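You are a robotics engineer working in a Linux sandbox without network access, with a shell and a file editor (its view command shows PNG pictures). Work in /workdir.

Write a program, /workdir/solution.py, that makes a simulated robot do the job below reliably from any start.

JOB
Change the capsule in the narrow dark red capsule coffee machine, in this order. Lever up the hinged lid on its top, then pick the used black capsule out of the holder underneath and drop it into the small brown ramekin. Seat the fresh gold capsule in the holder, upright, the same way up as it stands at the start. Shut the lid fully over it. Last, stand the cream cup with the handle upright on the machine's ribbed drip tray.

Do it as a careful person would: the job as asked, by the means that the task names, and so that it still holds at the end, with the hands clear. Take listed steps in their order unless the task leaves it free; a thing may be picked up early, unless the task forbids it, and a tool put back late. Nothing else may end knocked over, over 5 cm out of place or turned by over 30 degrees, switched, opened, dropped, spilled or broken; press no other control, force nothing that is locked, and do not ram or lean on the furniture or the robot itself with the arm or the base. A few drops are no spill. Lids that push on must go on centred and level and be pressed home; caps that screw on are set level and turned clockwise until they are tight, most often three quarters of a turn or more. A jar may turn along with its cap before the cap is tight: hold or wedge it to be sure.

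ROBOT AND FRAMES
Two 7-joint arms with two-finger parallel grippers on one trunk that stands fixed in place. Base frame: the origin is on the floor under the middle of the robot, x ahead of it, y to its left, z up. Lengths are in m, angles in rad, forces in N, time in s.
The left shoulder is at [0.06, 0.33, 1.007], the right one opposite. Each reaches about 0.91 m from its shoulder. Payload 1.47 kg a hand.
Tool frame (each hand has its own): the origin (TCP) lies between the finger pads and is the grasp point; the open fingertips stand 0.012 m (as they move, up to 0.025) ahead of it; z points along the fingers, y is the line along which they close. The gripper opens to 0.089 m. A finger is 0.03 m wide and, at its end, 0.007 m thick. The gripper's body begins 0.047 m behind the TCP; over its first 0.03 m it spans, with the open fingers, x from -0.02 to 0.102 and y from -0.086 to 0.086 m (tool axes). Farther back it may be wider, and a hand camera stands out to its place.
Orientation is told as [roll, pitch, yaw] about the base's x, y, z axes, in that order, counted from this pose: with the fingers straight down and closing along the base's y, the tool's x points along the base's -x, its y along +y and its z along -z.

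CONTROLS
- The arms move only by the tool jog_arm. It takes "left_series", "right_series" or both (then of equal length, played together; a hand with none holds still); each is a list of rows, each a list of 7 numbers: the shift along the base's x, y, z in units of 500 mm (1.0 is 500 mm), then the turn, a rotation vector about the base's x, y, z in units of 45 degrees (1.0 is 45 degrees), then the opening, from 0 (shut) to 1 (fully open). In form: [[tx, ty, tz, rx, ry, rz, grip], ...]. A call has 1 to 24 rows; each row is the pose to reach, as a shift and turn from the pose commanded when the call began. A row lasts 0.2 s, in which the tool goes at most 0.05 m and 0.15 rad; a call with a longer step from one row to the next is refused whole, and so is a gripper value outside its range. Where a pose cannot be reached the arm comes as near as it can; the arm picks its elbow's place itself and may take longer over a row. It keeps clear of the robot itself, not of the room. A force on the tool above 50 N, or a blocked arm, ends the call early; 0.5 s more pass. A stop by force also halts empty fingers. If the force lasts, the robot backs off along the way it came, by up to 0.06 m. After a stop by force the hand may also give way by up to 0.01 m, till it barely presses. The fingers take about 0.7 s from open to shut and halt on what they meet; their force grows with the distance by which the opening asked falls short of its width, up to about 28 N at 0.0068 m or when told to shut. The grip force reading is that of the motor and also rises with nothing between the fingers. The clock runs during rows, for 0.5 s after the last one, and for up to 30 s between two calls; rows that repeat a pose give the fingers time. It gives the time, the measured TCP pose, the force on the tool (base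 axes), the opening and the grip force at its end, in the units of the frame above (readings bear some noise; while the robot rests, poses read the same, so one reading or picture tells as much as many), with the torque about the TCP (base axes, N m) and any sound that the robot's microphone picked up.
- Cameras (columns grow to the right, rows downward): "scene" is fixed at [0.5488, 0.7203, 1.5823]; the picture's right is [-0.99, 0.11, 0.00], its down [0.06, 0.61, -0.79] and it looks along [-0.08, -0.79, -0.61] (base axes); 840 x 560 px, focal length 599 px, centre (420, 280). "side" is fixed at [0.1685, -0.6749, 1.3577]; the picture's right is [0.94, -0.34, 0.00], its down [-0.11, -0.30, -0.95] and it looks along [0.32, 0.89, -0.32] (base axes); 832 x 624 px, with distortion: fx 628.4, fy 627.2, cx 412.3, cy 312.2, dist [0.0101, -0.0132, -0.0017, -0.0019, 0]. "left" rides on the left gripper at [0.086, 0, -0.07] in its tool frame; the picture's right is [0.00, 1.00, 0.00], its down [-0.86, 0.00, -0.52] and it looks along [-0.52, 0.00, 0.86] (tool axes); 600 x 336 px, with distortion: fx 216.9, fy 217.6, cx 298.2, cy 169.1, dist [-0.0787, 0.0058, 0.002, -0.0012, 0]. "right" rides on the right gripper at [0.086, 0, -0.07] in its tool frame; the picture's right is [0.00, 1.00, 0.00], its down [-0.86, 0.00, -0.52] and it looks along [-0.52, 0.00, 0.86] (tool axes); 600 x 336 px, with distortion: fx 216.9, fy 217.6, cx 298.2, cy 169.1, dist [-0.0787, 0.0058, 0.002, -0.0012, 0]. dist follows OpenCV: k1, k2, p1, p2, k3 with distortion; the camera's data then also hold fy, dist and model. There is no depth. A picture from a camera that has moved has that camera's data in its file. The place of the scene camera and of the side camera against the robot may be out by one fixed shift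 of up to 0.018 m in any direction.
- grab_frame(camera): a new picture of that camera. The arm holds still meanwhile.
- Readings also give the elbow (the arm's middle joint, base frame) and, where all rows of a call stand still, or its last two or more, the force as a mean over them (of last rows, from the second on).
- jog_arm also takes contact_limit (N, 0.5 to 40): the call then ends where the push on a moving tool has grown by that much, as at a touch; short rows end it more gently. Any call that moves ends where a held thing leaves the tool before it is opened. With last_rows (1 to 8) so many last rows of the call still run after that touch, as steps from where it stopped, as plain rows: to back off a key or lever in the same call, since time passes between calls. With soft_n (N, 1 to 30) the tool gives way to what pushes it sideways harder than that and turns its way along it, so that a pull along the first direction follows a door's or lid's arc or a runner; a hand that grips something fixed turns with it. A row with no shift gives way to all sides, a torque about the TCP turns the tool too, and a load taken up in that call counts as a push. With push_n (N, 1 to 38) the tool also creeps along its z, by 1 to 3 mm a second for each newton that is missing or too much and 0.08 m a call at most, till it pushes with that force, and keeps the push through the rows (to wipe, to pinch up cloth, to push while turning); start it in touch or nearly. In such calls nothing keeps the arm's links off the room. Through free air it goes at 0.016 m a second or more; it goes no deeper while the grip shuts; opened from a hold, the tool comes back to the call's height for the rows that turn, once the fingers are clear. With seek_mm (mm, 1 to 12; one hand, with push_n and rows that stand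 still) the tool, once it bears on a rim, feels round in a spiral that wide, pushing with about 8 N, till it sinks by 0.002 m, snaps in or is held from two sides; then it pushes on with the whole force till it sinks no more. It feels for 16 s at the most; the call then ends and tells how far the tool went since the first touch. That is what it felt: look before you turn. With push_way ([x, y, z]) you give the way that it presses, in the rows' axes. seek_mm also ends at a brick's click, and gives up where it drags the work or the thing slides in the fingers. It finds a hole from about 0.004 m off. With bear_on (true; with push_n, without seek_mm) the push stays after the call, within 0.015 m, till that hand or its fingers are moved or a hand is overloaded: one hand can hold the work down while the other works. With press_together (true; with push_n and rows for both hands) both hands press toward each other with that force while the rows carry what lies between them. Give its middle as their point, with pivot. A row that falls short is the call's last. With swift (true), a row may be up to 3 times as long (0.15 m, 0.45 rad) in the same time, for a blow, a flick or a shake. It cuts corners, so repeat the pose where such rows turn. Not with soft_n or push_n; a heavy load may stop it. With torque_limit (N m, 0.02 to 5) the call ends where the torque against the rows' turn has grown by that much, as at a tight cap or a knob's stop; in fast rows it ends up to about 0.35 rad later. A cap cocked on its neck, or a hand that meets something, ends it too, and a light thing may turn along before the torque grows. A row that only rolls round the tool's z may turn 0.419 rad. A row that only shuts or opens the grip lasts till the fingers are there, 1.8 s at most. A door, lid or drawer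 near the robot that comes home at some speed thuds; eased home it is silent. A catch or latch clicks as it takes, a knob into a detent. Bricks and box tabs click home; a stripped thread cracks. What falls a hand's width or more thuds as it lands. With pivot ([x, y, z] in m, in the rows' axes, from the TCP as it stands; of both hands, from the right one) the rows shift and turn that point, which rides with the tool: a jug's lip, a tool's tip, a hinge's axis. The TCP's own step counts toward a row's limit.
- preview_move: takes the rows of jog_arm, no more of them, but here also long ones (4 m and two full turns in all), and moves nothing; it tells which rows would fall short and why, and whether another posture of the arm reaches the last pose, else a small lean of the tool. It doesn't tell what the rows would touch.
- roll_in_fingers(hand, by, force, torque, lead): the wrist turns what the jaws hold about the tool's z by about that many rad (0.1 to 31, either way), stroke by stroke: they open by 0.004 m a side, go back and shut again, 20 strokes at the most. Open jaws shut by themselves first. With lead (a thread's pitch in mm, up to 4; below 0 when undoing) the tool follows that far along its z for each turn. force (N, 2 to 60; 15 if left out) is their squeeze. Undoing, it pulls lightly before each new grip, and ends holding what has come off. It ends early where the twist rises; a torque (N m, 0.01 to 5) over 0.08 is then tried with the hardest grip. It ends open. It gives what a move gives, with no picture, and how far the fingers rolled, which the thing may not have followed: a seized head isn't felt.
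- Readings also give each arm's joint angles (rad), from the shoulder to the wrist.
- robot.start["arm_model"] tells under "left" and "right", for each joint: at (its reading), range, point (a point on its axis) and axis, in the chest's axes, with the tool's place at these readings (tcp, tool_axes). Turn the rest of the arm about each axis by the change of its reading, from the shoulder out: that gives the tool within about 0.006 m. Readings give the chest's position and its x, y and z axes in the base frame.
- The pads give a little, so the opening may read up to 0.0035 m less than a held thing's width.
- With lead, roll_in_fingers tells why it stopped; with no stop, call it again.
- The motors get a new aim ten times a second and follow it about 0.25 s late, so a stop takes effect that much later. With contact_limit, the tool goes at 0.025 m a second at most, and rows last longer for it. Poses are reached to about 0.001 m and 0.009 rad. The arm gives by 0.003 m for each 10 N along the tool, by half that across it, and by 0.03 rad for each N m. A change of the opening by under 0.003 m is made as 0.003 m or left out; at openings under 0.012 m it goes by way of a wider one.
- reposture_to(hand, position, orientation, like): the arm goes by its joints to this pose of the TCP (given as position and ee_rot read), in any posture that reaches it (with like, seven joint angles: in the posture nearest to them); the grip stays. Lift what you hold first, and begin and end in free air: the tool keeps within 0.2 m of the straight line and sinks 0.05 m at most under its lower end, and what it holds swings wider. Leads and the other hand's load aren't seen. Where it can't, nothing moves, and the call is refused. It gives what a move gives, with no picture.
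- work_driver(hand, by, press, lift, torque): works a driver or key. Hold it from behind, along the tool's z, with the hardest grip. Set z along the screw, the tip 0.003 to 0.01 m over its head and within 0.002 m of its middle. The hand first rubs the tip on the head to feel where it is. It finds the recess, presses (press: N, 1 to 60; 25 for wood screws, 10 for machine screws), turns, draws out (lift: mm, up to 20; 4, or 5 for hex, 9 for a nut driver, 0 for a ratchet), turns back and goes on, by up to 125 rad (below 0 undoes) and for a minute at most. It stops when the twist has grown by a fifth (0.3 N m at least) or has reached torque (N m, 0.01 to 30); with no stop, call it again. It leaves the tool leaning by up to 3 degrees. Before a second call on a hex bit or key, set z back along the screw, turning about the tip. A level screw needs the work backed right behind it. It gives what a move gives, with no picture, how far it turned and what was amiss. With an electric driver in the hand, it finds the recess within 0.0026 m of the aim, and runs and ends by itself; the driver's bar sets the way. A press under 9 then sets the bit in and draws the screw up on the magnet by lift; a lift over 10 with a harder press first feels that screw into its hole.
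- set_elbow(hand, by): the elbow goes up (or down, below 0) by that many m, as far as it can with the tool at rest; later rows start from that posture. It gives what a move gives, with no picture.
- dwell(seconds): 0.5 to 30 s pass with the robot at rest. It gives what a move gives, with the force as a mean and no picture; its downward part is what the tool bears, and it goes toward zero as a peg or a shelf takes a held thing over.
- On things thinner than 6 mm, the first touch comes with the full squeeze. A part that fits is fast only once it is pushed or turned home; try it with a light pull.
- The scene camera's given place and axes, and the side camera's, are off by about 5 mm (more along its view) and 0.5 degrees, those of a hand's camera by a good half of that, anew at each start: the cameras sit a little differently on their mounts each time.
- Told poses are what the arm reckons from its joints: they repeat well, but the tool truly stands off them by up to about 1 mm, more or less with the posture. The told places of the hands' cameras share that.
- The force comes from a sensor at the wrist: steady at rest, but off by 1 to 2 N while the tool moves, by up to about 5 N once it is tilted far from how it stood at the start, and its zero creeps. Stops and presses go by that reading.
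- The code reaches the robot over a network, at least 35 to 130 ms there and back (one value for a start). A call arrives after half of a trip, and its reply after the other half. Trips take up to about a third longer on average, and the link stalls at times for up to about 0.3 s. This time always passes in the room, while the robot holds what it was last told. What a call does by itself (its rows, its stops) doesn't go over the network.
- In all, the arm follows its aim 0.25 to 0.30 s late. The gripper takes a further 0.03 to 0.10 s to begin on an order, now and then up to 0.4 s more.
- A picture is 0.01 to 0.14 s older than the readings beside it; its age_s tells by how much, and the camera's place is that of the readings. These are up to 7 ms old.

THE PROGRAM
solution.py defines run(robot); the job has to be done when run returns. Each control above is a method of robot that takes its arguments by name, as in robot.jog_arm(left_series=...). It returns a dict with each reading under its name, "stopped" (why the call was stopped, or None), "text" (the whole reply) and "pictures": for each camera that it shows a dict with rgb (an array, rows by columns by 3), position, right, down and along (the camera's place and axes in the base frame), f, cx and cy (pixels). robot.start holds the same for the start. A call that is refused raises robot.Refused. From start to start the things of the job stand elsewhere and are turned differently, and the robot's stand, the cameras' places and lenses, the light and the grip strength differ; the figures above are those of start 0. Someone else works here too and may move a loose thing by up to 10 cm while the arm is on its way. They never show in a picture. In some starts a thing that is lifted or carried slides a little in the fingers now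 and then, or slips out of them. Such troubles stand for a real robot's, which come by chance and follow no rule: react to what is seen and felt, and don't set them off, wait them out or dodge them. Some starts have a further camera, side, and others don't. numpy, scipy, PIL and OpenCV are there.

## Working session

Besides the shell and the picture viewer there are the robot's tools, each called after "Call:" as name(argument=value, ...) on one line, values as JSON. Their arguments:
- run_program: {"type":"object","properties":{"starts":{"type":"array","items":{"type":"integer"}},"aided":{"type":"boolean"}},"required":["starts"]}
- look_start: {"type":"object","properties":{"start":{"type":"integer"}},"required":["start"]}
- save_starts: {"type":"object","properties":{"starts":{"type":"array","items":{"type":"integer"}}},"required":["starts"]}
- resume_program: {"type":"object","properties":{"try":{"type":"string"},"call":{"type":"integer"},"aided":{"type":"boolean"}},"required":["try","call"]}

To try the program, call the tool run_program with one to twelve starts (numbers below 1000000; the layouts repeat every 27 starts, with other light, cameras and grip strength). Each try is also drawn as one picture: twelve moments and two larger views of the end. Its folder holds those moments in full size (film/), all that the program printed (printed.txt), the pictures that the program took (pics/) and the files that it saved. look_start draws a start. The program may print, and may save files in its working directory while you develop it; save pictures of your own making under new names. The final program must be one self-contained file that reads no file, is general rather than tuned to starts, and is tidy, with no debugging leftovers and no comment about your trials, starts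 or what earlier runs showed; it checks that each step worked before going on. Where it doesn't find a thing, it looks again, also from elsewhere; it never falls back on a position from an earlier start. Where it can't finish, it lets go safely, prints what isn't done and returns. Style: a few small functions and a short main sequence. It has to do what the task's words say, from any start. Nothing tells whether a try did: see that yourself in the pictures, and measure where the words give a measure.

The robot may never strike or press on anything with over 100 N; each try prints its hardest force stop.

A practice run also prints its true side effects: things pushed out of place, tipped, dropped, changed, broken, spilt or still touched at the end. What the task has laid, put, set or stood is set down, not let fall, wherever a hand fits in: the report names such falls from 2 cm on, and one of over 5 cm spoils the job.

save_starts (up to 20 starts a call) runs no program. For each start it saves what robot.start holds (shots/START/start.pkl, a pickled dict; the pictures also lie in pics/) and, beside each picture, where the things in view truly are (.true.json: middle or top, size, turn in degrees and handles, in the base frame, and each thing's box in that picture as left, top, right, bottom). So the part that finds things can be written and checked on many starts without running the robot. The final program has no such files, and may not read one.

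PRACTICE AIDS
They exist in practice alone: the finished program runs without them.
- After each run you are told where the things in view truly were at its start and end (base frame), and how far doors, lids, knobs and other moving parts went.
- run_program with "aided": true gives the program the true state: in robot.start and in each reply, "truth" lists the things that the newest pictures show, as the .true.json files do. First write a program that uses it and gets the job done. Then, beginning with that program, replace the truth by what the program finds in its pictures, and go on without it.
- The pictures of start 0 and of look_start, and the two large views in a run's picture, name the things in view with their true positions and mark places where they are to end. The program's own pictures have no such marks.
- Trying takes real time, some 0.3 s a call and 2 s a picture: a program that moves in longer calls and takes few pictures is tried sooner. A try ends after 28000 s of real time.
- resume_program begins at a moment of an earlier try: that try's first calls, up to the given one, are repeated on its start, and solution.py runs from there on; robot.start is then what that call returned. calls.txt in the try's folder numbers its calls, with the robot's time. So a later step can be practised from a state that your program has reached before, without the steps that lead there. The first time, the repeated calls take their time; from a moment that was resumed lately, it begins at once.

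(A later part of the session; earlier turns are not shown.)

```bash
cd /workdir; cat > lst.py <<'E'
import json,pickle,glob,os,sys
import numpy as np
def truth(s):
    T={}
    for f in sorted(glob.glob(f'shots/{s}/pics/*.true.json')):
        for t in json.load(open(f))['things']:
            T.setdefault(t['name'],t)
    return T
if __name__=='__main__':
  for s in range(40):
    T=truth(s); d=pickle.load(open(f'shots/{s}/start.pkl','rb'))
    print(s,list(d['pictures']),'chest',d['chest position'],'L',d['left_position'],'R',d['right_position'],'scene',d['pictures']['scene']['position'])
    for n,t in T.items():
        print('    ',n,{k:v for k,v in t.items() if k not in('name','box','moves','tilt','shut_open')})
E
python3 lst.py | cut -c1-220 | head -200; python3 -c "
import cv2,scipy,numpy,PIL;print(cv2.__version__,scipy.__version__,numpy.__version__,PIL.__version__)"; python3 -c "import torch" ; python3 -c "import sklearn";python3 -c "import matplotlib"; python3 -c "import numba"; which gcc g++ cc
```

```text
0 ['scene', 'right', 'left', 'side'] chest [-0.0002, -0.0002, 1.007] L [0.283, 0.1507, 1.3116] R [0.3116, -0.0738, 1.3112] scene [0.5488 0.7203 1.5823]
     capsule machine lid {'centre': [0.673, 0.14, 1.097], 'handles': [[0.615, 0.14, 1.098]], 'axis': [0.0, 1.0, 0.0], 'pivot': [0.728, 0.14, 1.092], 'now': -0.0}
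     ramekin {'centre': [0.475, 0.042, 0.881], 'size': [0.082, 0.082, 0.042], 'yaw': 22.0, 'foot_top_z': [0.86, 0.902]}
     coffee capsule {'centre': [0.51, 0.285, 0.877], 'size': [0.037, 0.035, 0.027], 'yaw': 180.0, 'foot_top_z': [0.864, 0.891]}
     capsule holder {'top': [0.685, 0.14, 1.065], 'size': [0.044, 0.044], 'yaw': -90.0}
     breakfast cup {'centre': [0.478, -0.168, 0.898], 'size': [0.132, 0.095, 0.077], 'yaw': 11.0, 'foot_top_z': [0.86, 0.937]}
     capsule machine drip tray {'top': [0.672, 0.14, 0.88], 'size': [0.1, 0.11], 'yaw': -90.0}
1 ['scene', 'right', 'left', 'side'] chest [-0.0, 0.0002, 1.0071] L [0.2867, 0.1434, 1.3112] R [0.3092, -0.0852, 1.3113] scene [ 0.5428 -0.4632  1.7814]
     capsule machine lid {'centre': [0.623, 0.09, 1.097], 'handles': [[0.565, 0.09, 1.098]], 'axis': [0.0, 1.0, 0.0], 'pivot': [0.678, 0.09, 1.092], 'now': -0.0}
     ramekin {'centre': [0.391, 0.012, 0.881], 'size': [0.082, 0.082, 0.042], 'yaw': 68.0, 'foot_top_z': [0.86, 0.902]}
     coffee capsule {'centre': [0.46, 0.235, 0.877], 'size': [0.037, 0.035, 0.027], 'yaw': 180.0, 'foot_top_z': [0.864, 0.891]}
     capsule holder {'top': [0.635, 0.09, 1.065], 'size': [0.044, 0.044], 'yaw': -90.0}
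     breakfast cup {'centre': [0.479, -0.139, 0.898], 'size': [0.132, 0.095, 0.077], 'yaw': -61.0, 'foot_top_z': [0.86, 0.937]}
     capsule machine drip tray {'top': [0.622, 0.09, 0.88], 'size': [0.1, 0.11], 'yaw': -90.0}
2 ['scene', 'right', 'left', 'side'] chest [0.0002, -0.0002, 1.0069] L [0.3046, 0.0984, 1.3114] R [0.2976, -0.1187, 1.311] scene [ 0.1904 -0.7854  1.57  ]
     capsule machine lid {'centre': [0.673, 0.04, 1.097], 'handles': [[0.615, 0.04, 1.098]], 'axis': [0.0, 1.0, 0.0], 'pivot': [0.728, 0.04, 1.092], 'now': -0.0}
     ramekin {'centre': [0.438, -0.052, 0.881], 'size': [0.082, 0.082, 0.042], 'yaw': 154.0, 'foot_top_z': [0.86, 0.902]}
     coffee capsule {'centre': [0.51, 0.185, 0.877], 'size': [0.037, 0.035, 0.027], 'yaw': 180.0, 'foot_top_z': [0.864, 0.891]}
     capsule holder {'top': [0.685, 0.04, 1.065], 'size': [0.044, 0.044], 'yaw': -90.0}
     breakfast cup {'centre': [0.532, -0.369, 0.898], 'size': [0.132, 0.095, 0.077], 'yaw': 112.0, 'foot_top_z': [0.86, 0.937]}
     capsule machine drip tray {'top': [0.672, 0.04, 0.88], 'size': [0.1, 0.11], 'yaw': -90.0}
3 ['scene', 'right', 'left', 'side'] chest [-0.0002, 0.0001, 1.007] L [0.2847, 0.1463, 1.311] R [0.2854, -0.1453, 1.3397] scene [0.5967 0.6068 1.5982]
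     capsule machine lid {'centre': [0.673, 0.04, 1.097], 'handles': [[0.615, 0.04, 1.098]], 'axis': [0.0, 1.0, 0.0], 'pivot': [0.728, 0.04, 1.092], 'now': -0.0}
     ramekin {'centre': [0.586, -0.136, 0.881], 'size': [0.082, 0.082, 0.042], 'yaw': 162.0, 'foot_top_z': [0.86, 0.902]}
     coffee capsule {'centre': [0.51, 0.185, 0.877], 'size': [0.037, 0.035, 0.027], 'yaw': 180.0, 'foot_top_z': [0.864, 0.891]}
     capsule holder {'top': [0.685, 0.04, 1.065], 'size': [0.044, 0.044], 'yaw': -90.0}
     breakfast cup {'centre': [0.496, -0.268, 0.898], 'size': [0.132, 0.095, 0.077], 'yaw': 6.0, 'foot_top_z': [0.86, 0.937]}
     capsule machine drip tray {'top': [0.672, 0.04, 0.88], 'size': [0.1, 0.11], 'yaw': -90.0}
4 ['scene', 'right', 'left', 'side'] chest [-0.0001, -0.0, 1.0072] L [0.2758, 0.1636, 1.3111] R [0.3164, -0.0454, 1.3116] scene [ 0.5803 -0.7543  1.6398]
     capsule machine lid {'centre': [0.623, 0.14, 1.097], 'handles': [[0.565, 0.14, 1.098]], 'axis': [0.0, 1.0, 0.0], 'pivot': [0.678, 0.14, 1.092], 'now': -0.0}
     ramekin {'centre': [0.416, 0.074, 0.881], 'size': [0.082, 0.082, 0.042], 'yaw': 60.0, 'foot_top_z': [0.86, 0.902]}
     coffee capsule {'centre': [0.46, 0.285, 0.877], 'size': [0.037, 0.035, 0.027], 'yaw': 180.0, 'foot_top_z': [0.864, 0.891]}
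     capsule holder {'top': [0.635, 0.14, 1.065], 'size': [0.044, 0.044], 'yaw': -90.0}
     breakfast cup {'centre': [0.531, -0.336, 0.898], 'size': [0.132, 0.095, 0.077], 'yaw': -78.0, 'foot_top_z': [0.86, 0.937]}
     capsule machine drip tray {'top': [0.622, 0.14, 0.88], 'size': [0.1, 0.11], 'yaw': -90.0}
5 ['scene', 'right', 'left', 'side'] chest [-0.0001, 0.0001, 1.0074] L [0.2928, 0.1307, 1.3114] R [0.3072, -0.0915, 1.3108] scene [ 0.4688 -1.03    1.9268]
     capsule machine lid {'centre': [0.723, 0.09, 1.097], 'handles': [[0.665, 0.09, 1.098]], 'axis': [0.0, 1.0, 0.0], 'pivot': [0.778, 0.09, 1.092], 'now': -0.0}
     ramekin {'centre': [0.53, 0.043, 0.881], 'size': [0.082, 0.082, 0.042], 'yaw': 25.0, 'foot_top_z': [0.86, 0.902]}
     coffee capsule {'centre': [0.56, 0.235, 0.877], 'size': [0.037, 0.035, 0.027], 'yaw': 180.0, 'foot_top_z': [0.864, 0.891]}
     capsule holder {'top': [0.735, 0.09, 1.065], 'size': [0.044, 0.044], 'yaw': -90.0}
     breakfast cup {'centre': [0.602, -0.391, 0.898], 'size': [0.132, 0.095, 0.077], 'yaw': -166.0, 'foot_top_z': [0.86, 0.937]}
     capsule machine drip tray {'top': [0.722, 0.09, 0.88], 'size': [0.1, 0.11], 'yaw': -90.0}
6 ['scene', 'right', 'left', 'side'] chest [-0.0002, 0.0, 1.007] L [0.2515, 0.1996, 1.3111] R [0.3127, -0.0688, 1.3112] scene [ 0.5556 -0.669   1.636 ]
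     capsule machine lid {'centre': [0.673, 0.14, 1.097], 'handles': [[0.615, 0.14, 1.098]], 'axis': [0.0, 1.0, 0.0], 'pivot': [0.728, 0.14, 1.092], 'now': -0.0}
     ramekin {'centre': [0.471, 0.103, 0.881], 'size': [0.082, 0.082, 0.042], 'yaw': 83.0, 'foot_top_z': [0.86, 0.902]}
     coffee capsule {'centre': [0.51, 0.285, 0.877], 'size': [0.037, 0.035, 0.027], 'yaw': 180.0, 'foot_top_z': [0.864, 0.891]}
     capsule holder {'top': [0.685, 0.14, 1.065], 'size': [0.044, 0.044], 'yaw': -90.0}
     breakfast cup {'centre': [0.459, -0.231, 0.898], 'size': [0.132, 0.095, 0.077], 'yaw': -25.0, 'foot_top_z': [0.86, 0.937]}
     capsule machine drip tray {'top': [0.672, 0.14, 0.88], 'size': [0.1, 0.11], 'yaw': -90.0}
7 ['scene', 'right', 'left', 'side'] chest [-0.0, -0.0, 1.0071] L [0.2904, 0.1351, 1.311] R [0.2814, -0.1531, 1.3114] scene [0.6469 0.599  1.553 ]
     capsule machine lid {'centre': [0.673, 0.04, 1.097], 'handles': [[0.615, 0.04, 1.098]], 'axis': [0.0, 1.0, 0.0], 'pivot': [0.728, 0.04, 1.092], 'now': -0.0}
     ramekin {'centre': [0.57, -0.25, 0.881], 'size': [0.082, 0.082, 0.042], 'yaw': -176.0, 'foot_top_z': [0.86, 0.902]}
     coffee capsule {'centre': [0.51, 0.185, 0.877], 'size': [0.037, 0.035, 0.027], 'yaw': 180.0, 'foot_top_z': [0.864, 0.891]}
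     capsule holder {'top': [0.685, 0.04, 1.065], 'size': [0.044, 0.044], 'yaw': -90.0}
     breakfast cup {'centre': [0.443, -0.372, 0.898], 'size': [0.132, 0.095, 0.077], 'yaw': 107.0, 'foot_top_z': [0.86, 0.937]}
     capsule machine drip tray {'top': [0.672, 0.04, 0.88], 'size': [0.1, 0.11], 'yaw': -90.0}
8 ['scene', 'right', 'left', 'side'] chest [0.0001, -0.0001, 1.007] L [0.2828, 0.1499, 1.3115] R [0.2996, -0.1135, 1.3112] scene [ 0.7079 -0.7409  2.076 ]
     capsule machine lid {'centre': [0.673, 0.09, 1.097], 'handles': [[0.615, 0.09, 1.098]], 'axis': [0.0, 1.0, 0.0], 'pivot': [0.728, 0.09, 1.092], 'now': -0.0}
     ramekin {'centre': [0.53, 0.031, 0.881], 'size': [0.082, 0.082, 0.042], 'yaw': -100.0, 'foot_top_z': [0.86, 0.902]}
     coffee capsule {'centre': [0.51, 0.235, 0.877], 'size': [0.037, 0.035, 0.027], 'yaw': 180.0, 'foot_top_z': [0.864, 0.891]}
     capsule holder {'top': [0.685, 0.09, 1.065], 'size': [0.044, 0.044], 'yaw': -90.0}
     breakfast cup {'centre': [0.505, -0.27, 0.898], 'size': [0.132, 0.095, 0.077], 'yaw': 129.0, 'foot_top_z': [0.86, 0.937]}
     capsule machine drip tray {'top': [0.672, 0.09, 0.88], 'size': [0.1, 0.11], 'yaw': -90.0}
9 ['scene', 'right', 'left', 'side'] chest [-0.0002, -0.0, 1.007] L [0.2842, 0.1475, 1.3114] R [0.2955, -0.1222, 1.3114] scene [ 0.6927 -0.7345  1.7583]
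     capsule machine lid {'centre': [0.673, 0.09, 1.097], 'handles': [[0.615, 0.09, 1.098]], 'axis': [0.0, 1.0, 0.0], 'pivot': [0.728, 0.09, 1.092], 'now': -0.0}
     ramekin {'centre': [0.438, 0.001, 0.881], 'size': [0.082, 0.082, 0.042], 'yaw': -93.0, 'foot_top_z': [0.86, 0.902]}
     coffee capsule {'centre': [0.51, 0.235, 0.877], 'size': [0.037, 0.035, 0.027], 'yaw': 180.0, 'foot_top_z': [0.864, 0.891]}
     capsule holder {'top': [0.685, 0.09, 1.065], 'size': [0.044, 0.044], 'yaw': -90.0}
     breakfast cup {'centre': [0.531, -0.424, 0.898], 'size': [0.132, 0.095, 0.077], 'yaw': 119.0, 'foot_top_z': [0.86, 0.937]}
     capsule machine drip tray {'top': [0.672, 0.09, 0.88], 'size': [0.1, 0.11], 'yaw': -90.0}
10 ['scene', 'right', 'left', 'side'] chest [0.0001, 0.0001, 1.007] L [0.275, 0.1635, 1.3117] R [0.3094, -0.0855, 1.3112] scene [ 0.2998 -0.8423  1.5613]
     capsule machine lid {'centre': [0.623, 0.09, 1.097], 'handles': [[0.565, 0.09, 1.098]], 'axis': [0.0, 1.0, 0.0], 'pivot': [0.678, 0.09, 1.092], 'now': -0.0}
     ramekin {'centre': [0.546, -0.072, 0.881], 'size': [0.082, 0.082, 0.042], 'yaw': 120.0, 'foot_top_z': [0.86, 0.902]}
     coffee capsule {'centre': [0.46, 0.235, 0.877], 'size': [0.037, 0.035, 0.027], 'yaw': 180.0, 'foot_top_z': [0.864, 0.891]}
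     capsule holder {'top': [0.635, 0.09, 1.065], 'size': [0.044, 0.044], 'yaw': -90.0}
     breakfast cup {'centre': [0.439, -0.37, 0.898], 'size': [0.132, 0.095, 0.077], 'yaw': -134.0, 'foot_top_z': [0.86, 0.937]}
     capsule machine drip tray {'top': [0.622, 0.09, 0.88], 'size': [0.1, 0.11], 'yaw': -90.0}
11 ['scene', 'right', 'left', 'side'] chest [-0.0001, 0.0001, 1.0072] L [0.2627, 0.1841, 1.3383] R [0.3154, -0.0538, 1.3112] scene [0.2934 0.5789 1.7186]
     capsule machine lid {'centre': [0.623, 0.14, 1.097], 'handles': [[0.565, 0.14, 1.098]], 'axis': [0.0, 1.0, 0.0], 'pivot': [0.678, 0.14, 1.092], 'now': -0.0}
     ramekin {'centre': [0.413, 0.056, 0.881], 'size': [0.082, 0.082, 0.042], 'yaw': -74.0, 'foot_top_z': [0.86, 0.902]}
     coffee capsule {'centre': [0.46, 0.285, 0.877], 'size': [0.037, 0.035, 0.027], 'yaw': 180.0, 'foot_top_z': [0.864, 0.891]}
     capsule holder {'top': [0.635, 0.14, 1.065], 'size': [0.044, 0.044], 'yaw': -90.0}
     breakfast cup {'centre': [0.472, -0.314, 0.898], 'size': [0.132, 0.095, 0.077], 'yaw': -57.0, 'foot_top_z': [0.86, 0.937]}
     capsule machine drip tray {'top': [0.622, 0.14, 0.88], 'size': [0.1, 0.11], 'yaw': -90.0}
12 ['scene', 'right', 'left', 'side'] chest [0.0001, -0.0001, 1.0072] L [0.2866, 0.1434, 1.3119] R [0.2954, -0.124, 1.3111] scene [0.2747 0.507  1.7134]
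     capsule machine lid {'centre': [0.673, 0.04, 1.097], 'handles': [[0.615, 0.04, 1.098]], 'axis': [0.0, 1.0, 0.0], 'pivot': [0.728, 0.04, 1.092], 'now': -0.0}
     ramekin {'centre': [0.588, -0.124, 0.881], 'size': [0.082, 0.082, 0.042], 'yaw': 103.0, 'foot_top_z': [0.86, 0.902]}
     coffee capsule {'centre': [0.51, 0.185, 0.877], 'size': [0.037, 0.035, 0.027], 'yaw': 180.0, 'foot_top_z': [0.864, 0.891]}
     capsule holder {'top': [0.685, 0.04, 1.065], 'size': [0.044, 0.044], 'yaw': -90.0}
     breakfast cup {'centre': [0.459, -0.128, 0.898], 'size': [0.132, 0.095, 0.077], 'yaw': -110.0, 'foot_top_z': [0.86, 0.937]}
     capsule machine drip tray {'top': [0.672, 0.04, 0.88], 'size': [0.1, 0.11], 'yaw': -90.0}
13 ['scene', 'right', 'left', 'side'] chest [0.0, 0.0001, 1.007] L [0.2741, 0.1653, 1.3116] R [0.3108, -0.0766, 1.3117] scene [ 0.4574 -0.7085  1.6843]
     capsule machine lid {'centre': [0.673, 0.14, 1.097], 'handles': [[0.615, 0.14, 1.098]], 'axis': [0.0, 1.0, 0.0], 'pivot': [0.728, 0.14, 1.092], 'now': -0.0}
     ramekin {'centre': [0.503, -0.039, 0.881], 'size': [0.082, 0.082, 0.042], 'yaw': 91.0, 'foot_top_z': [0.86, 0.902]}
     coffee capsule {'centre': [0.51, 0.285, 0.877], 'size': [0.037, 0.035, 0.027], 'yaw': 180.0, 'foot_top_z': [0.864, 0.891]}
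     capsule holder {'top': [0.685, 0.14, 1.065], 'size': [0.044, 0.044], 'yaw': -90.0}
     breakfast cup {'centre': [0.491, -0.323, 0.898], 'size': [0.132, 0.095, 0.077], 'yaw': 15.0, 'foot_top_z': [0.86, 0.937]}
     capsule machine drip tray {'top': [0.672, 0.14, 0.88], 'size': [0.1, 0.11], 'yaw': -90.0}
14 ['scene', 'right', 'left', 'side'] chest [-0.0001, -0.0002, 1.0071] L [0.2775, 0.1613, 1.3118] R [0.2995, -0.1162, 1.3112] scene [ 0.421  -0.8377  1.626 ]
     capsule machine lid {'centre': [0.673, 0.09, 1.097], 'handles': [[0.615, 0.09, 1.098]], 'axis': [0.0, 1.0, 0.0], 'pivot': [0.728, 0.09, 1.092], 'now': -0.0}
     ramekin {'centre': [0.494, 0.068, 0.881], 'size': [0.082, 0.082, 0.042], 'yaw': -99.0, 'foot_top_z': [0.86, 0.902]}
     coffee capsule {'centre': [0.51, 0.235, 0.877], 'size': [0.037, 0.035, 0.027], 'yaw': 180.0, 'foot_top_z': [0.864, 0.891]}
     capsule holder {'top': [0.685, 0.09, 1.065], 'size': [0.044, 0.044], 'yaw': -90.0}
     breakfast cup {'centre': [0.549, -0.398, 0.898], 'size': [0.132, 0.095, 0.077], 'yaw': -143.0, 'foot_top_z': [0.86, 0.937]}
     capsule machine drip tray {'top': [0.672, 0.09, 0.88], 'size': [0.1, 0.11], 'yaw': -90.0}
15 ['scene', 'right', 'left', 'side'] chest [-0.0001, 0.0001, 1.007] L [0.2765, 0.1621, 1.3115] R [0.297, -0.1204, 1.3116] scene [ 0.5078 -0.9501  1.8856]
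     capsule machine lid {'centre': [0.623, 0.09, 1.097], 'handles': [[0.565, 0.09, 1.098]], 'axis': [0.0, 1.0, 0.0], 'pivot': [0.678, 0.09, 1.092], 'now': -0.0}
     ramekin {'centre': [0.392, 0.089, 0.881], 'size': [0.082, 0.082, 0.042], 'yaw': 52.0, 'foot_top_z': [0.86, 0.902]}
     coffee capsule {'centre': [0.46, 0.235, 0.877], 'size': [0.037, 0.035, 0.027], 'yaw': 180.0, 'foot_top_z': [0.864, 0.891]}
     capsule holder {'top': [0.635, 0.09, 1.065], 'size': [0.044, 0.044], 'yaw': -90.0}
     breakfast cup {'centre': [0.477, -0.261, 0.898], 'size': [0.132, 0.095, 0.077], 'yaw': 83.0, 'foot_top_z': [0.86, 0.937]}
     capsule machine drip tray {'top': [0.622, 0.09, 0.88], 'size': [0.1, 0.11], 'yaw': -90.0}
16 ['scene', 'right', 'left', 'side'] chest [0.0002, 0.0002, 1.007] L [0.3272, 0.3302, 1.3109] R [0.2207, -0.3231, 1.311] scene [0.4632 0.4018 1.9224]
     capsule machine lid {'centre': [0.61, -0.412, 1.097], 'handles': [[0.569, -0.371, 1.098]], 'axis': [0.71, 0.71, 0.0], 'pivot': [0.649, -0.451, 1.092], 'now': -0.0}
     ramekin {'centre': [0.395, -0.421, 0.881], 'size': [0.082, 0.082, 0.042], 'yaw': -108.0, 'foot_top_z': [0.86, 0.902]}
     coffee capsule {'centre': [0.598, -0.194, 0.877], 'size': [0.037, 0.035, 0.027], 'yaw': 135.0, 'foot_top_z': [0.864, 0.891]}
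     capsule holder {'top': [0.619, -0.421, 1.065], 'size': [0.044, 0.044], 'yaw': -135.0}
     breakfast cup {'centre': [0.165, -0.546, 0.898], 'size': [0.132, 0.095, 0.077], 'yaw': -58.0, 'foot_top_z': [0.86, 0.937]}
     capsule machine drip tray {'top': [0.61, -0.412, 0.88], 'size': [0.1, 0.11], 'yaw': -135.0}
17 ['scene', 'right', 'left', 'side'] chest [0.0, -0.0001, 1.007] L [0.2861, 0.1446, 1.3115] R [0.3164, -0.0512, 1.3105] scene [ 0.4867 -0.7248  1.6705]
     capsule machine lid {'centre': [0.673, 0.14, 1.097], 'handles': [[0.615, 0.14, 1.098]], 'axis': [0.0, 1.0, 0.0], 'pivot': [0.728, 0.14, 1.092], 'now': -0.0}
     ramekin {'centre': [0.455, 0.099, 0.881], 'size': [0.082, 0.082, 0.042], 'yaw': 179.0, 'foot_top_z': [0.86, 0.902]}
     coffee capsule {'centre': [0.51, 0.285, 0.877], 'size': [0.037, 0.035, 0.027], 'yaw': 180.0, 'foot_top_z': [0.864, 0.891]}
     capsule holder {'top': [0.685, 0.14, 1.065], 'size': [0.044, 0.044], 'yaw': -90.0}
     breakfast cup {'centre': [0.48, -0.316, 0.898], 'size': [0.132, 0.095, 0.077], 'yaw': -150.0, 'foot_top_z': [0.86, 0.937]}
     capsule machine drip tray {'top': [0.672, 0.14, 0.88], 'size': [0.1, 0.11], 'yaw': -90.0}
18 ['scene', 'right', 'left', 'side'] chest [-0.0, 0.0001, 1.0069] L [0.2755, 0.1641, 1.3113] R [0.3063, -0.0942, 1.3107] scene [ 0.4951 -0.8283  1.6759]
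     capsule machine lid {'centre': [0.673, 0.09, 1.097], 'handles': [[0.615, 0.09, 1.098]], 'axis': [0.0, 1.0, 0.0], 'pivot': [0.728, 0.09, 1.092], 'now': -0.0}
     ramekin {'centre': [0.532, -0.033, 0.881], 'size': [0.082, 0.082, 0.042], 'yaw': -170.0, 'foot_top_z': [0.86, 0.902]}
     coffee capsule {'centre': [0.51, 0.235, 0.877], 'size': [0.037, 0.035, 0.027], 'yaw': 180.0, 'foot_top_z': [0.864, 0.891]}
     capsule holder {'top': [0.685, 0.09, 1.065], 'size': [0.044, 0.044], 'yaw': -90.0}
     breakfast cup {'centre': [0.498, -0.417, 0.898], 'size': [0.132, 0.095, 0.077], 'yaw': 115.0, 'foot_top_z': [0.86, 0.937]}
     capsule machine drip tray {'top': [0.672, 0.09, 0.88], 'size': [0.1, 0.11], 'yaw': -90.0}
19 ['scene', 'right', 'left', 'side'] chest [-0.0001, -0.0002, 1.0072] L [0.2995, 0.1136, 1.3375] R [0.3053, -0.0961, 1.3112] scene [ 0.6353 -0.6522  1.7615]
     capsule machine lid {'centre': [0.673, 0.09, 1.097], 'handles': [[0.615, 0.09, 1.098]], 'axis': [0.0, 1.0, 0.0], 'pivot': [0.728, 0.09, 1.092], 'now': -0.0}
     ramekin {'centre': [0.487, -0.079, 0.881], 'size': [0.082, 0.082, 0.042], 'yaw': -141.0, 'foot_top_z': [0.86, 0.902]}
     coffee capsule {'centre': [0.51, 0.235, 0.877], 'size': [0.037, 0.035, 0.027], 'yaw': 180.0, 'foot_top_z': [0.864, 0.891]}
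     capsule holder {'top': [0.685, 0.09, 1.065], 'size': [0.044, 0.044], 'yaw': -90.0}
     breakfast cup {'centre': [0.487, -0.342, 0.898], 'size': [0.132, 0.095, 0.077], 'yaw': 32.0, 'foot_top_z': [0.86, 0.937]}
     capsule machine drip tray {'top': [0.672, 0.09, 0.88], 'size': [0.1, 0.11], 'yaw': -90.0}
20 ['scene', 'right', 'left', 'side'] chest [0.0003, 0.0001, 1.007] L [0.2565, 0.1921, 1.3114] R [0.3127, -0.0704, 1.3114] scene [0.1857 0.4253 1.7912]
     capsule machine lid {'centre': [0.673, 0.14, 1.097], 'handles': [[0.615, 0.14, 1.098]], 'axis': [0.0, 1.0, 0.0], 'pivot': [0.728, 0.14, 1.092], 'now': -0.0}
     ramekin {'centre': [0.536, -0.028, 0.881], 'size': [0.082, 0.082, 0.042], 'yaw': -130.0, 'foot_top_z': [0.86, 0.902]}
     coffee capsule {'centre': [0.51, 0.285, 0.877], 'size': [0.037, 0.035, 0.027], 'yaw': 180.0, 'foot_top_z': [0.864, 0.891]}
     capsule holder {'top': [0.685, 0.14, 1.065], 'size': [0.044, 0.044], 'yaw': -90.0}
     breakfast cup {'centre': [0.521, -0.192, 0.898], 'size': [0.132, 0.095, 0.077], 'yaw': -66.0, 'foot_top_z': [0.86, 0.937]}
     capsule machine drip tray {'top': [0.672, 0.14, 0.88], 'size': [0.1, 0.11], 'yaw': -90.0}
21 ['scene', 'right', 'left', 'side'] chest [0.0001, 0.0001, 1.0068] L [0.2904, 0.1354, 1.3113] R [0.2929, -0.1297, 1.311] scene [ 0.6885 -0.7341  1.6452]
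     capsule machine lid {'centre': [0.723, 0.09, 1.097], 'handles': [[0.665, 0.09, 1.098]], 'axis': [0.0, 1.0, 0.0], 'pivot': [0.778, 0.09, 1.092], 'now': -0.0}
     ramekin {'centre': [0.528, 0.018, 0.881], 'size': [0.082, 0.082, 0.042], 'yaw': -81.0, 'foot_top_z': [0.86, 0.902]}
     coffee capsule {'centre': [0.56, 0.235, 0.877], 'size': [0.037, 0.035, 0.027], 'yaw': 180.0, 'foot_top_z': [0.864, 0.891]}
     capsule holder {'top': [0.735, 0.09, 1.065], 'size': [0.044, 0.044], 'yaw': -90.0}
     breakfast cup {'centre': [0.527, -0.323, 0.898], 'size': [0.132, 0.095, 0.077], 'yaw': 156.0, 'foot_top_z': [0.86, 0.937]}
     capsule machine drip tray {'top': [0.722, 0.09, 0.88], 'size': [0.1, 0.11], 'yaw': -90.0}
22 ['scene', 'right', 'left', 'side'] chest [0.0001, -0.0001, 1.007] L [0.3042, 0.1006, 1.3109] R [0.2946, -0.1256, 1.3114] scene [0.1108 0.8129 1.7525]
     capsule machine lid {'centre': [0.723, 0.04, 1.097], 'handles': [[0.665, 0.04, 1.098]], 'axis': [0.0, 1.0, 0.0], 'pivot': [0.778, 0.04, 1.092], 'now': -0.0}
     ramekin {'centre': [0.482, -0.204, 0.881], 'size': [0.082, 0.082, 0.042], 'yaw': -46.0, 'foot_top_z': [0.86, 0.902]}
     coffee capsule {'centre': [0.56, 0.185, 0.877], 'size': [0.037, 0.035, 0.027], 'yaw': 180.0, 'foot_top_z': [0.864, 0.891]}
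     capsule holder {'top': [0.735, 0.04, 1.065], 'size': [0.044, 0.044], 'yaw': -90.0}
     breakfast cup {'centre': [0.489, -0.4, 0.898], 'size': [0.132, 0.095, 0.077], 'yaw': -74.0, 'foot_top_z': [0.86, 0.937]}
     capsule machine drip tray {'top': [0.722, 0.04, 0.88], 'size': [0.1, 0.11], 'yaw': -90.0}
23 ['scene', 'right', 'left', 'side'] chest [-0.0001, 0.0002, 1.007] L [0.2725, 0.1674, 1.3111] R [0.3003, -0.1117, 1.3112] scene [0.2411 0.48   1.7257]
     capsule machine lid {'centre': [0.723, 0.09, 1.097], 'handles': [[0.665, 0.09, 1.098]], 'axis': [0.0, 1.0, 0.0], 'pivot': [0.778, 0.09, 1.092], 'now': -0.0}
     ramekin {'centre': [0.756, -0.042, 0.881], 'size': [0.082, 0.082, 0.042], 'yaw': -155.0, 'foot_top_z': [0.86, 0.902]}
     coffee capsule {'centre': [0.56, 0.235, 0.877], 'size': [0.037, 0.035, 0.027], 'yaw': 180.0, 'foot_top_z': [0.864, 0.891]}
     capsule holder {'top': [0.735, 0.09, 1.065], 'size': [0.044, 0.044], 'yaw': -90.0}
     breakfast cup {'centre': [0.517, -0.179, 0.898], 'size': [0.132, 0.095, 0.077], 'yaw': 165.0, 'foot_top_z': [0.86, 0.937]}
     capsule machine drip tray {'top': [0.722, 0.09, 0.88], 'size': [0.1, 0.11], 'yaw': -90.0}
24 ['scene', 'right', 'left', 'side'] chest [0.0, 0.0001, 1.0069] L [0.2692, 0.1739, 1.3121] R [0.3089, -0.0856, 1.3107] scene [0.2143 0.3553 1.8459]
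     capsule machine lid {'centre': [0.723, 0.14, 1.097], 'handles': [[0.665, 0.14, 1.098]], 'axis': [0.0, 1.0, 0.0], 'pivot': [0.778, 0.14, 1.092], 'now': -0.0}
     ramekin {'centre': [0.569, 0.005, 0.881], 'size': [0.082, 0.082, 0.042], 'yaw': 24.0, 'foot_top_z': [0.86, 0.902]}
     coffee capsule {'centre': [0.56, 0.285, 0.877], 'size': [0.037, 0.035, 0.027], 'yaw': 180.0, 'foot_top_z': [0.864, 0.891]}
     capsule holder {'top': [0.735, 0.14, 1.065], 'size': [0.044, 0.044], 'yaw': -90.0}
     breakfast cup {'centre': [0.565, -0.321, 0.898], 'size': [0.132, 0.095, 0.077], 'yaw': 178.0, 'foot_top_z': [0.86, 0.937]}
     capsule machine drip tray {'top': [0.722, 0.14, 0.88], 'size': [0.1, 0.11], 'yaw': -90.0}
25 ['scene', 'right', 'left', 'side'] chest [0.0, 0.0, 1.0069] L [0.2921, 0.1316, 1.3118] R [0.2971, -0.1201, 1.3112] scene [0.6312 0.6195 1.5846]
     capsule machine lid {'centre': [0.723, 0.04, 1.097], 'handles': [[0.665, 0.04, 1.098]], 'axis': [0.0, 1.0, 0.0], 'pivot': [0.778, 0.04, 1.092], 'now': -0.0}
     ramekin {'centre': [0.58, 0.01, 0.881], 'size': [0.082, 0.082, 0.042], 'yaw': -38.0, 'foot_top_z': [0.86, 0.902]}
     coffee capsule {'centre': [0.56, 0.185, 0.877], 'size': [0.037, 0.035, 0.027], 'yaw': 180.0, 'foot_top_z': [0.864, 0.891]}
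     capsule holder {'top': [0.735, 0.04, 1.065], 'size': [0.044, 0.044], 'yaw': -90.0}
     breakfast cup {'centre': [0.561, -0.264, 0.898], 'size': [0.132, 0.095, 0.077], 'yaw': -98.0, 'foot_top_z': [0.86, 0.937]}
     capsule machine drip tray {'top': [0.722, 0.04, 0.88], 'size': [0.1, 0.11], 'yaw': -90.0}
26 ['scene', 'right', 'left', 'side'] chest [-0.0001, 0.0001, 1.0071] L [0.2702, 0.1724, 1.3114] R [0.3138, -0.0615, 1.311] scene [ 0.5665 -0.6235  1.6901]
     capsule machine lid {'centre': [0.673, 0.14, 1.097], 'handles': [[0.615, 0.14, 1.098]], 'axis': [0.0, 1.0, 0.0], 'pivot': [0.728, 0.14, 1.092], 'now': -0.0}
     ramekin {'centre': [0.532, -0.028, 0.881], 'size': [0.082, 0.082, 0.042], 'yaw': 114.0, 'foot_top_z': [0.86, 0.902]}
     coffee capsule {'centre': [0.51, 0.285, 0.877], 'size': [0.037, 0.035, 0.027], 'yaw': 180.0, 'foot_top_z': [0.864, 0.891]}
     capsule holder {'top': [0.685, 0.14, 1.065], 'size': [0.044, 0.044], 'yaw': -90.0}
     breakfast cup {'centre': [0.523, -0.236, 0.898], 'size': [0.132, 0.095, 0.077], 'yaw': -86.0, 'foot_top_z': [0.86, 0.937]}
     capsule machine drip tray {'top': [0.672, 0.14, 0.88], 'size': [0.1, 0.11], 'yaw': -90.0}
27 ['scene', 'right', 'left', 'side'] chest [0.0003, -0.0002, 1.0069] L [0.2611, 0.185, 1.3112] R [0.3077, -0.0891, 1.3115] scene [0.3656 0.6171 1.701 ]
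     capsule machine lid {'centre': [0.673, 0.14, 1.097], 'handles': [[0.615, 0.14, 1.098]], 'axis': [0.0, 1.0, 0.0], 'pivot': [0.728, 0.14, 1.092], 'now': -0.0}
     ramekin {'centre': [0.475, 0.042, 0.881], 'size': [0.082, 0.082, 0.042], 'yaw': 22.0, 'foot_top_z': [0.86, 0.902]}
     coffee capsule {'centre': [0.51, 0.285, 0.877], 'size': [0.037, 0.035, 0.027], 'yaw': 180.0, 'foot_top_z': [0.864, 0.891]}
     capsule holder {'top': [0.685, 0.14, 1.065], 'size': [0.044, 0.044], 'yaw': -90.0}
     breakfast cup {'centre': [0.478, -0.168, 0.898], 'size': [0.132, 0.095, 0.077], 'yaw': 11.0, 'foot_top_z': [0.86, 0.937]}
     capsule machine drip tray {'top': [0.672, 0.14, 0.88], 'size': [0.1, 0.11], 'yaw': -90.0}
28 ['scene', 'right', 'left', 'side'] chest [-0.0, -0.0001, 1.0069] L [0.2664, 0.1784, 1.3119] R [0.3094, -0.082, 1.3112] scene [0.1601 0.9786 1.7116]
     capsule machine lid {'centre': [0.623, 0.09, 1.097], 'handles': [[0.565, 0.09, 1.098]], 'axis': [0.0, 1.0, 0.0], 'pivot': [0.678, 0.09, 1.092], 'now': -0.0}
     ramekin {'centre': [0.391, 0.012, 0.881], 'size': [0.082, 0.082, 0.042], 'yaw': 68.0, 'foot_top_z': [0.86, 0.902]}
     coffee capsule {'centre': [0.46, 0.235, 0.877], 'size': [0.037, 0.035, 0.027], 'yaw': 180.0, 'foot_top_z': [0.864, 0.891]}
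4.12.0 1.16.1 2.3.5 12.3.0Traceback (most recent call last):
  File "<string>", line 1, in <module>
    import torch
ModuleNotFoundError: No module named 'torch'
Traceback (most recent call last):
  File "<string>", line 1, in <module>
    import sklearn
ModuleNotFoundError: No module named 'sklearn'
Traceback (most recent call last):
  File "<string>", line 1, in <module>
    import matplotlib
ModuleNotFoundError: No module named 'matplotlib'
Traceback (most recent call last):
  File "<string>", line 1, in <module>
    import numba
ModuleNotFoundError: No module named 'numba'
which: no gcc in (/usr/local/sbin:/usr/local/bin:/usr/sbin:/usr/bin:/sbin:/bin)
which: no g++ in (/usr/local/sbin:/usr/local/bin:/usr/sbin:/usr/bin:/sbin:/bin)
which: no cc in (/usr/local/sbin:/usr/local/bin:/usr/sbin:/usr/bin:/sbin:/bin)
```

```bash
cd /workdir; cat > mont.py <<'E'
import pickle,cv2,numpy as np,sys
def mont(ims,cols,path,w=None):
    if w: ims=[cv2.resize(i,(w,int(w*ims[0].shape[0]/ims[0].shape[1])),interpolation=cv2.INTER_AREA if w<i.shape[1] else cv2.INTER_CUBIC) for i in ims]
    while len(ims)%cols: ims.append(np.zeros_like(ims[0]))
    cv2.imwrite(path,np.vstack([np.hstack(ims[i:i+cols]) for i in range(0,len(ims),cols)])[:,:,::-1])
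def load(s): return pickle.load(open(f'/workdir/shots/{s}/start.pkl','rb'))
E
mkdir -p v; python3 -c "
from mont import *
mont([load(s)['pictures']['scene']['rgb'] for s in [1,2,5,8,11,16,22,23,28]],3,'v/a.png',640)
mont([load(s)['pictures'][c]['rgb'] for s in [1,16,22,23] for c in ['right','left']],2,'v/b.png')
for s in range(40):
    d=load(s); p=d['pictures']
    if s%5==0 or len(p)!=4: print(s,list(p),p['scene']['f'],p['left']['f'],p['left']['rgb'].shape,p['scene']['rgb'].shape,p['left']['dist'],p['side']['position'] if 'side' in p else 0)
"
```

```text
0 ['scene', 'right', 'left', 'side'] 598.7 216.9 (336, 600, 3) (560, 840, 3) [-0.0787  0.0058  0.002  -0.0012  0.    ] [ 0.1685 -0.6749  1.3577]
5 ['scene', 'right', 'left', 'side'] 717.6 216.9 (336, 600, 3) (560, 840, 3) [-0.0787  0.0058  0.002  -0.0012  0.    ] [0.6238 0.7326 1.3632]
10 ['scene', 'right', 'left', 'side'] 506.1 216.9 (336, 600, 3) (560, 840, 3) [-0.0787  0.0058  0.002  -0.0012  0.    ] [0.4824 0.7376 1.3569]
15 ['scene', 'right', 'left', 'side'] 769.3 216.9 (336, 600, 3) (560, 840, 3) [-0.0787  0.0058  0.002  -0.0012  0.    ] [0.3133 0.7342 1.3972]
20 ['scene', 'right', 'left', 'side'] 650.8 216.9 (336, 600, 3) (560, 840, 3) [-0.0787  0.0058  0.002  -0.0012  0.    ] [0.5284 0.8191 1.3221]
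25 ['scene', 'right', 'left', 'side'] 606.4 216.9 (336, 600, 3) (560, 840, 3) [-0.0787  0.0058  0.002  -0.0012  0.    ] [0.0765 0.5978 1.2922]
30 ['scene', 'right', 'left', 'side'] 577.1 216.9 (336, 600, 3) (560, 840, 3) [-0.0787  0.0058  0.002  -0.0012  0.    ] [0.1149 1.0138 1.3795]
35 ['scene', 'right', 'left', 'side'] 769.3 216.9 (336, 600, 3) (560, 840, 3) [-0.0787  0.0058  0.002  -0.0012  0.    ] [0.5425 0.7424 1.3871]
```

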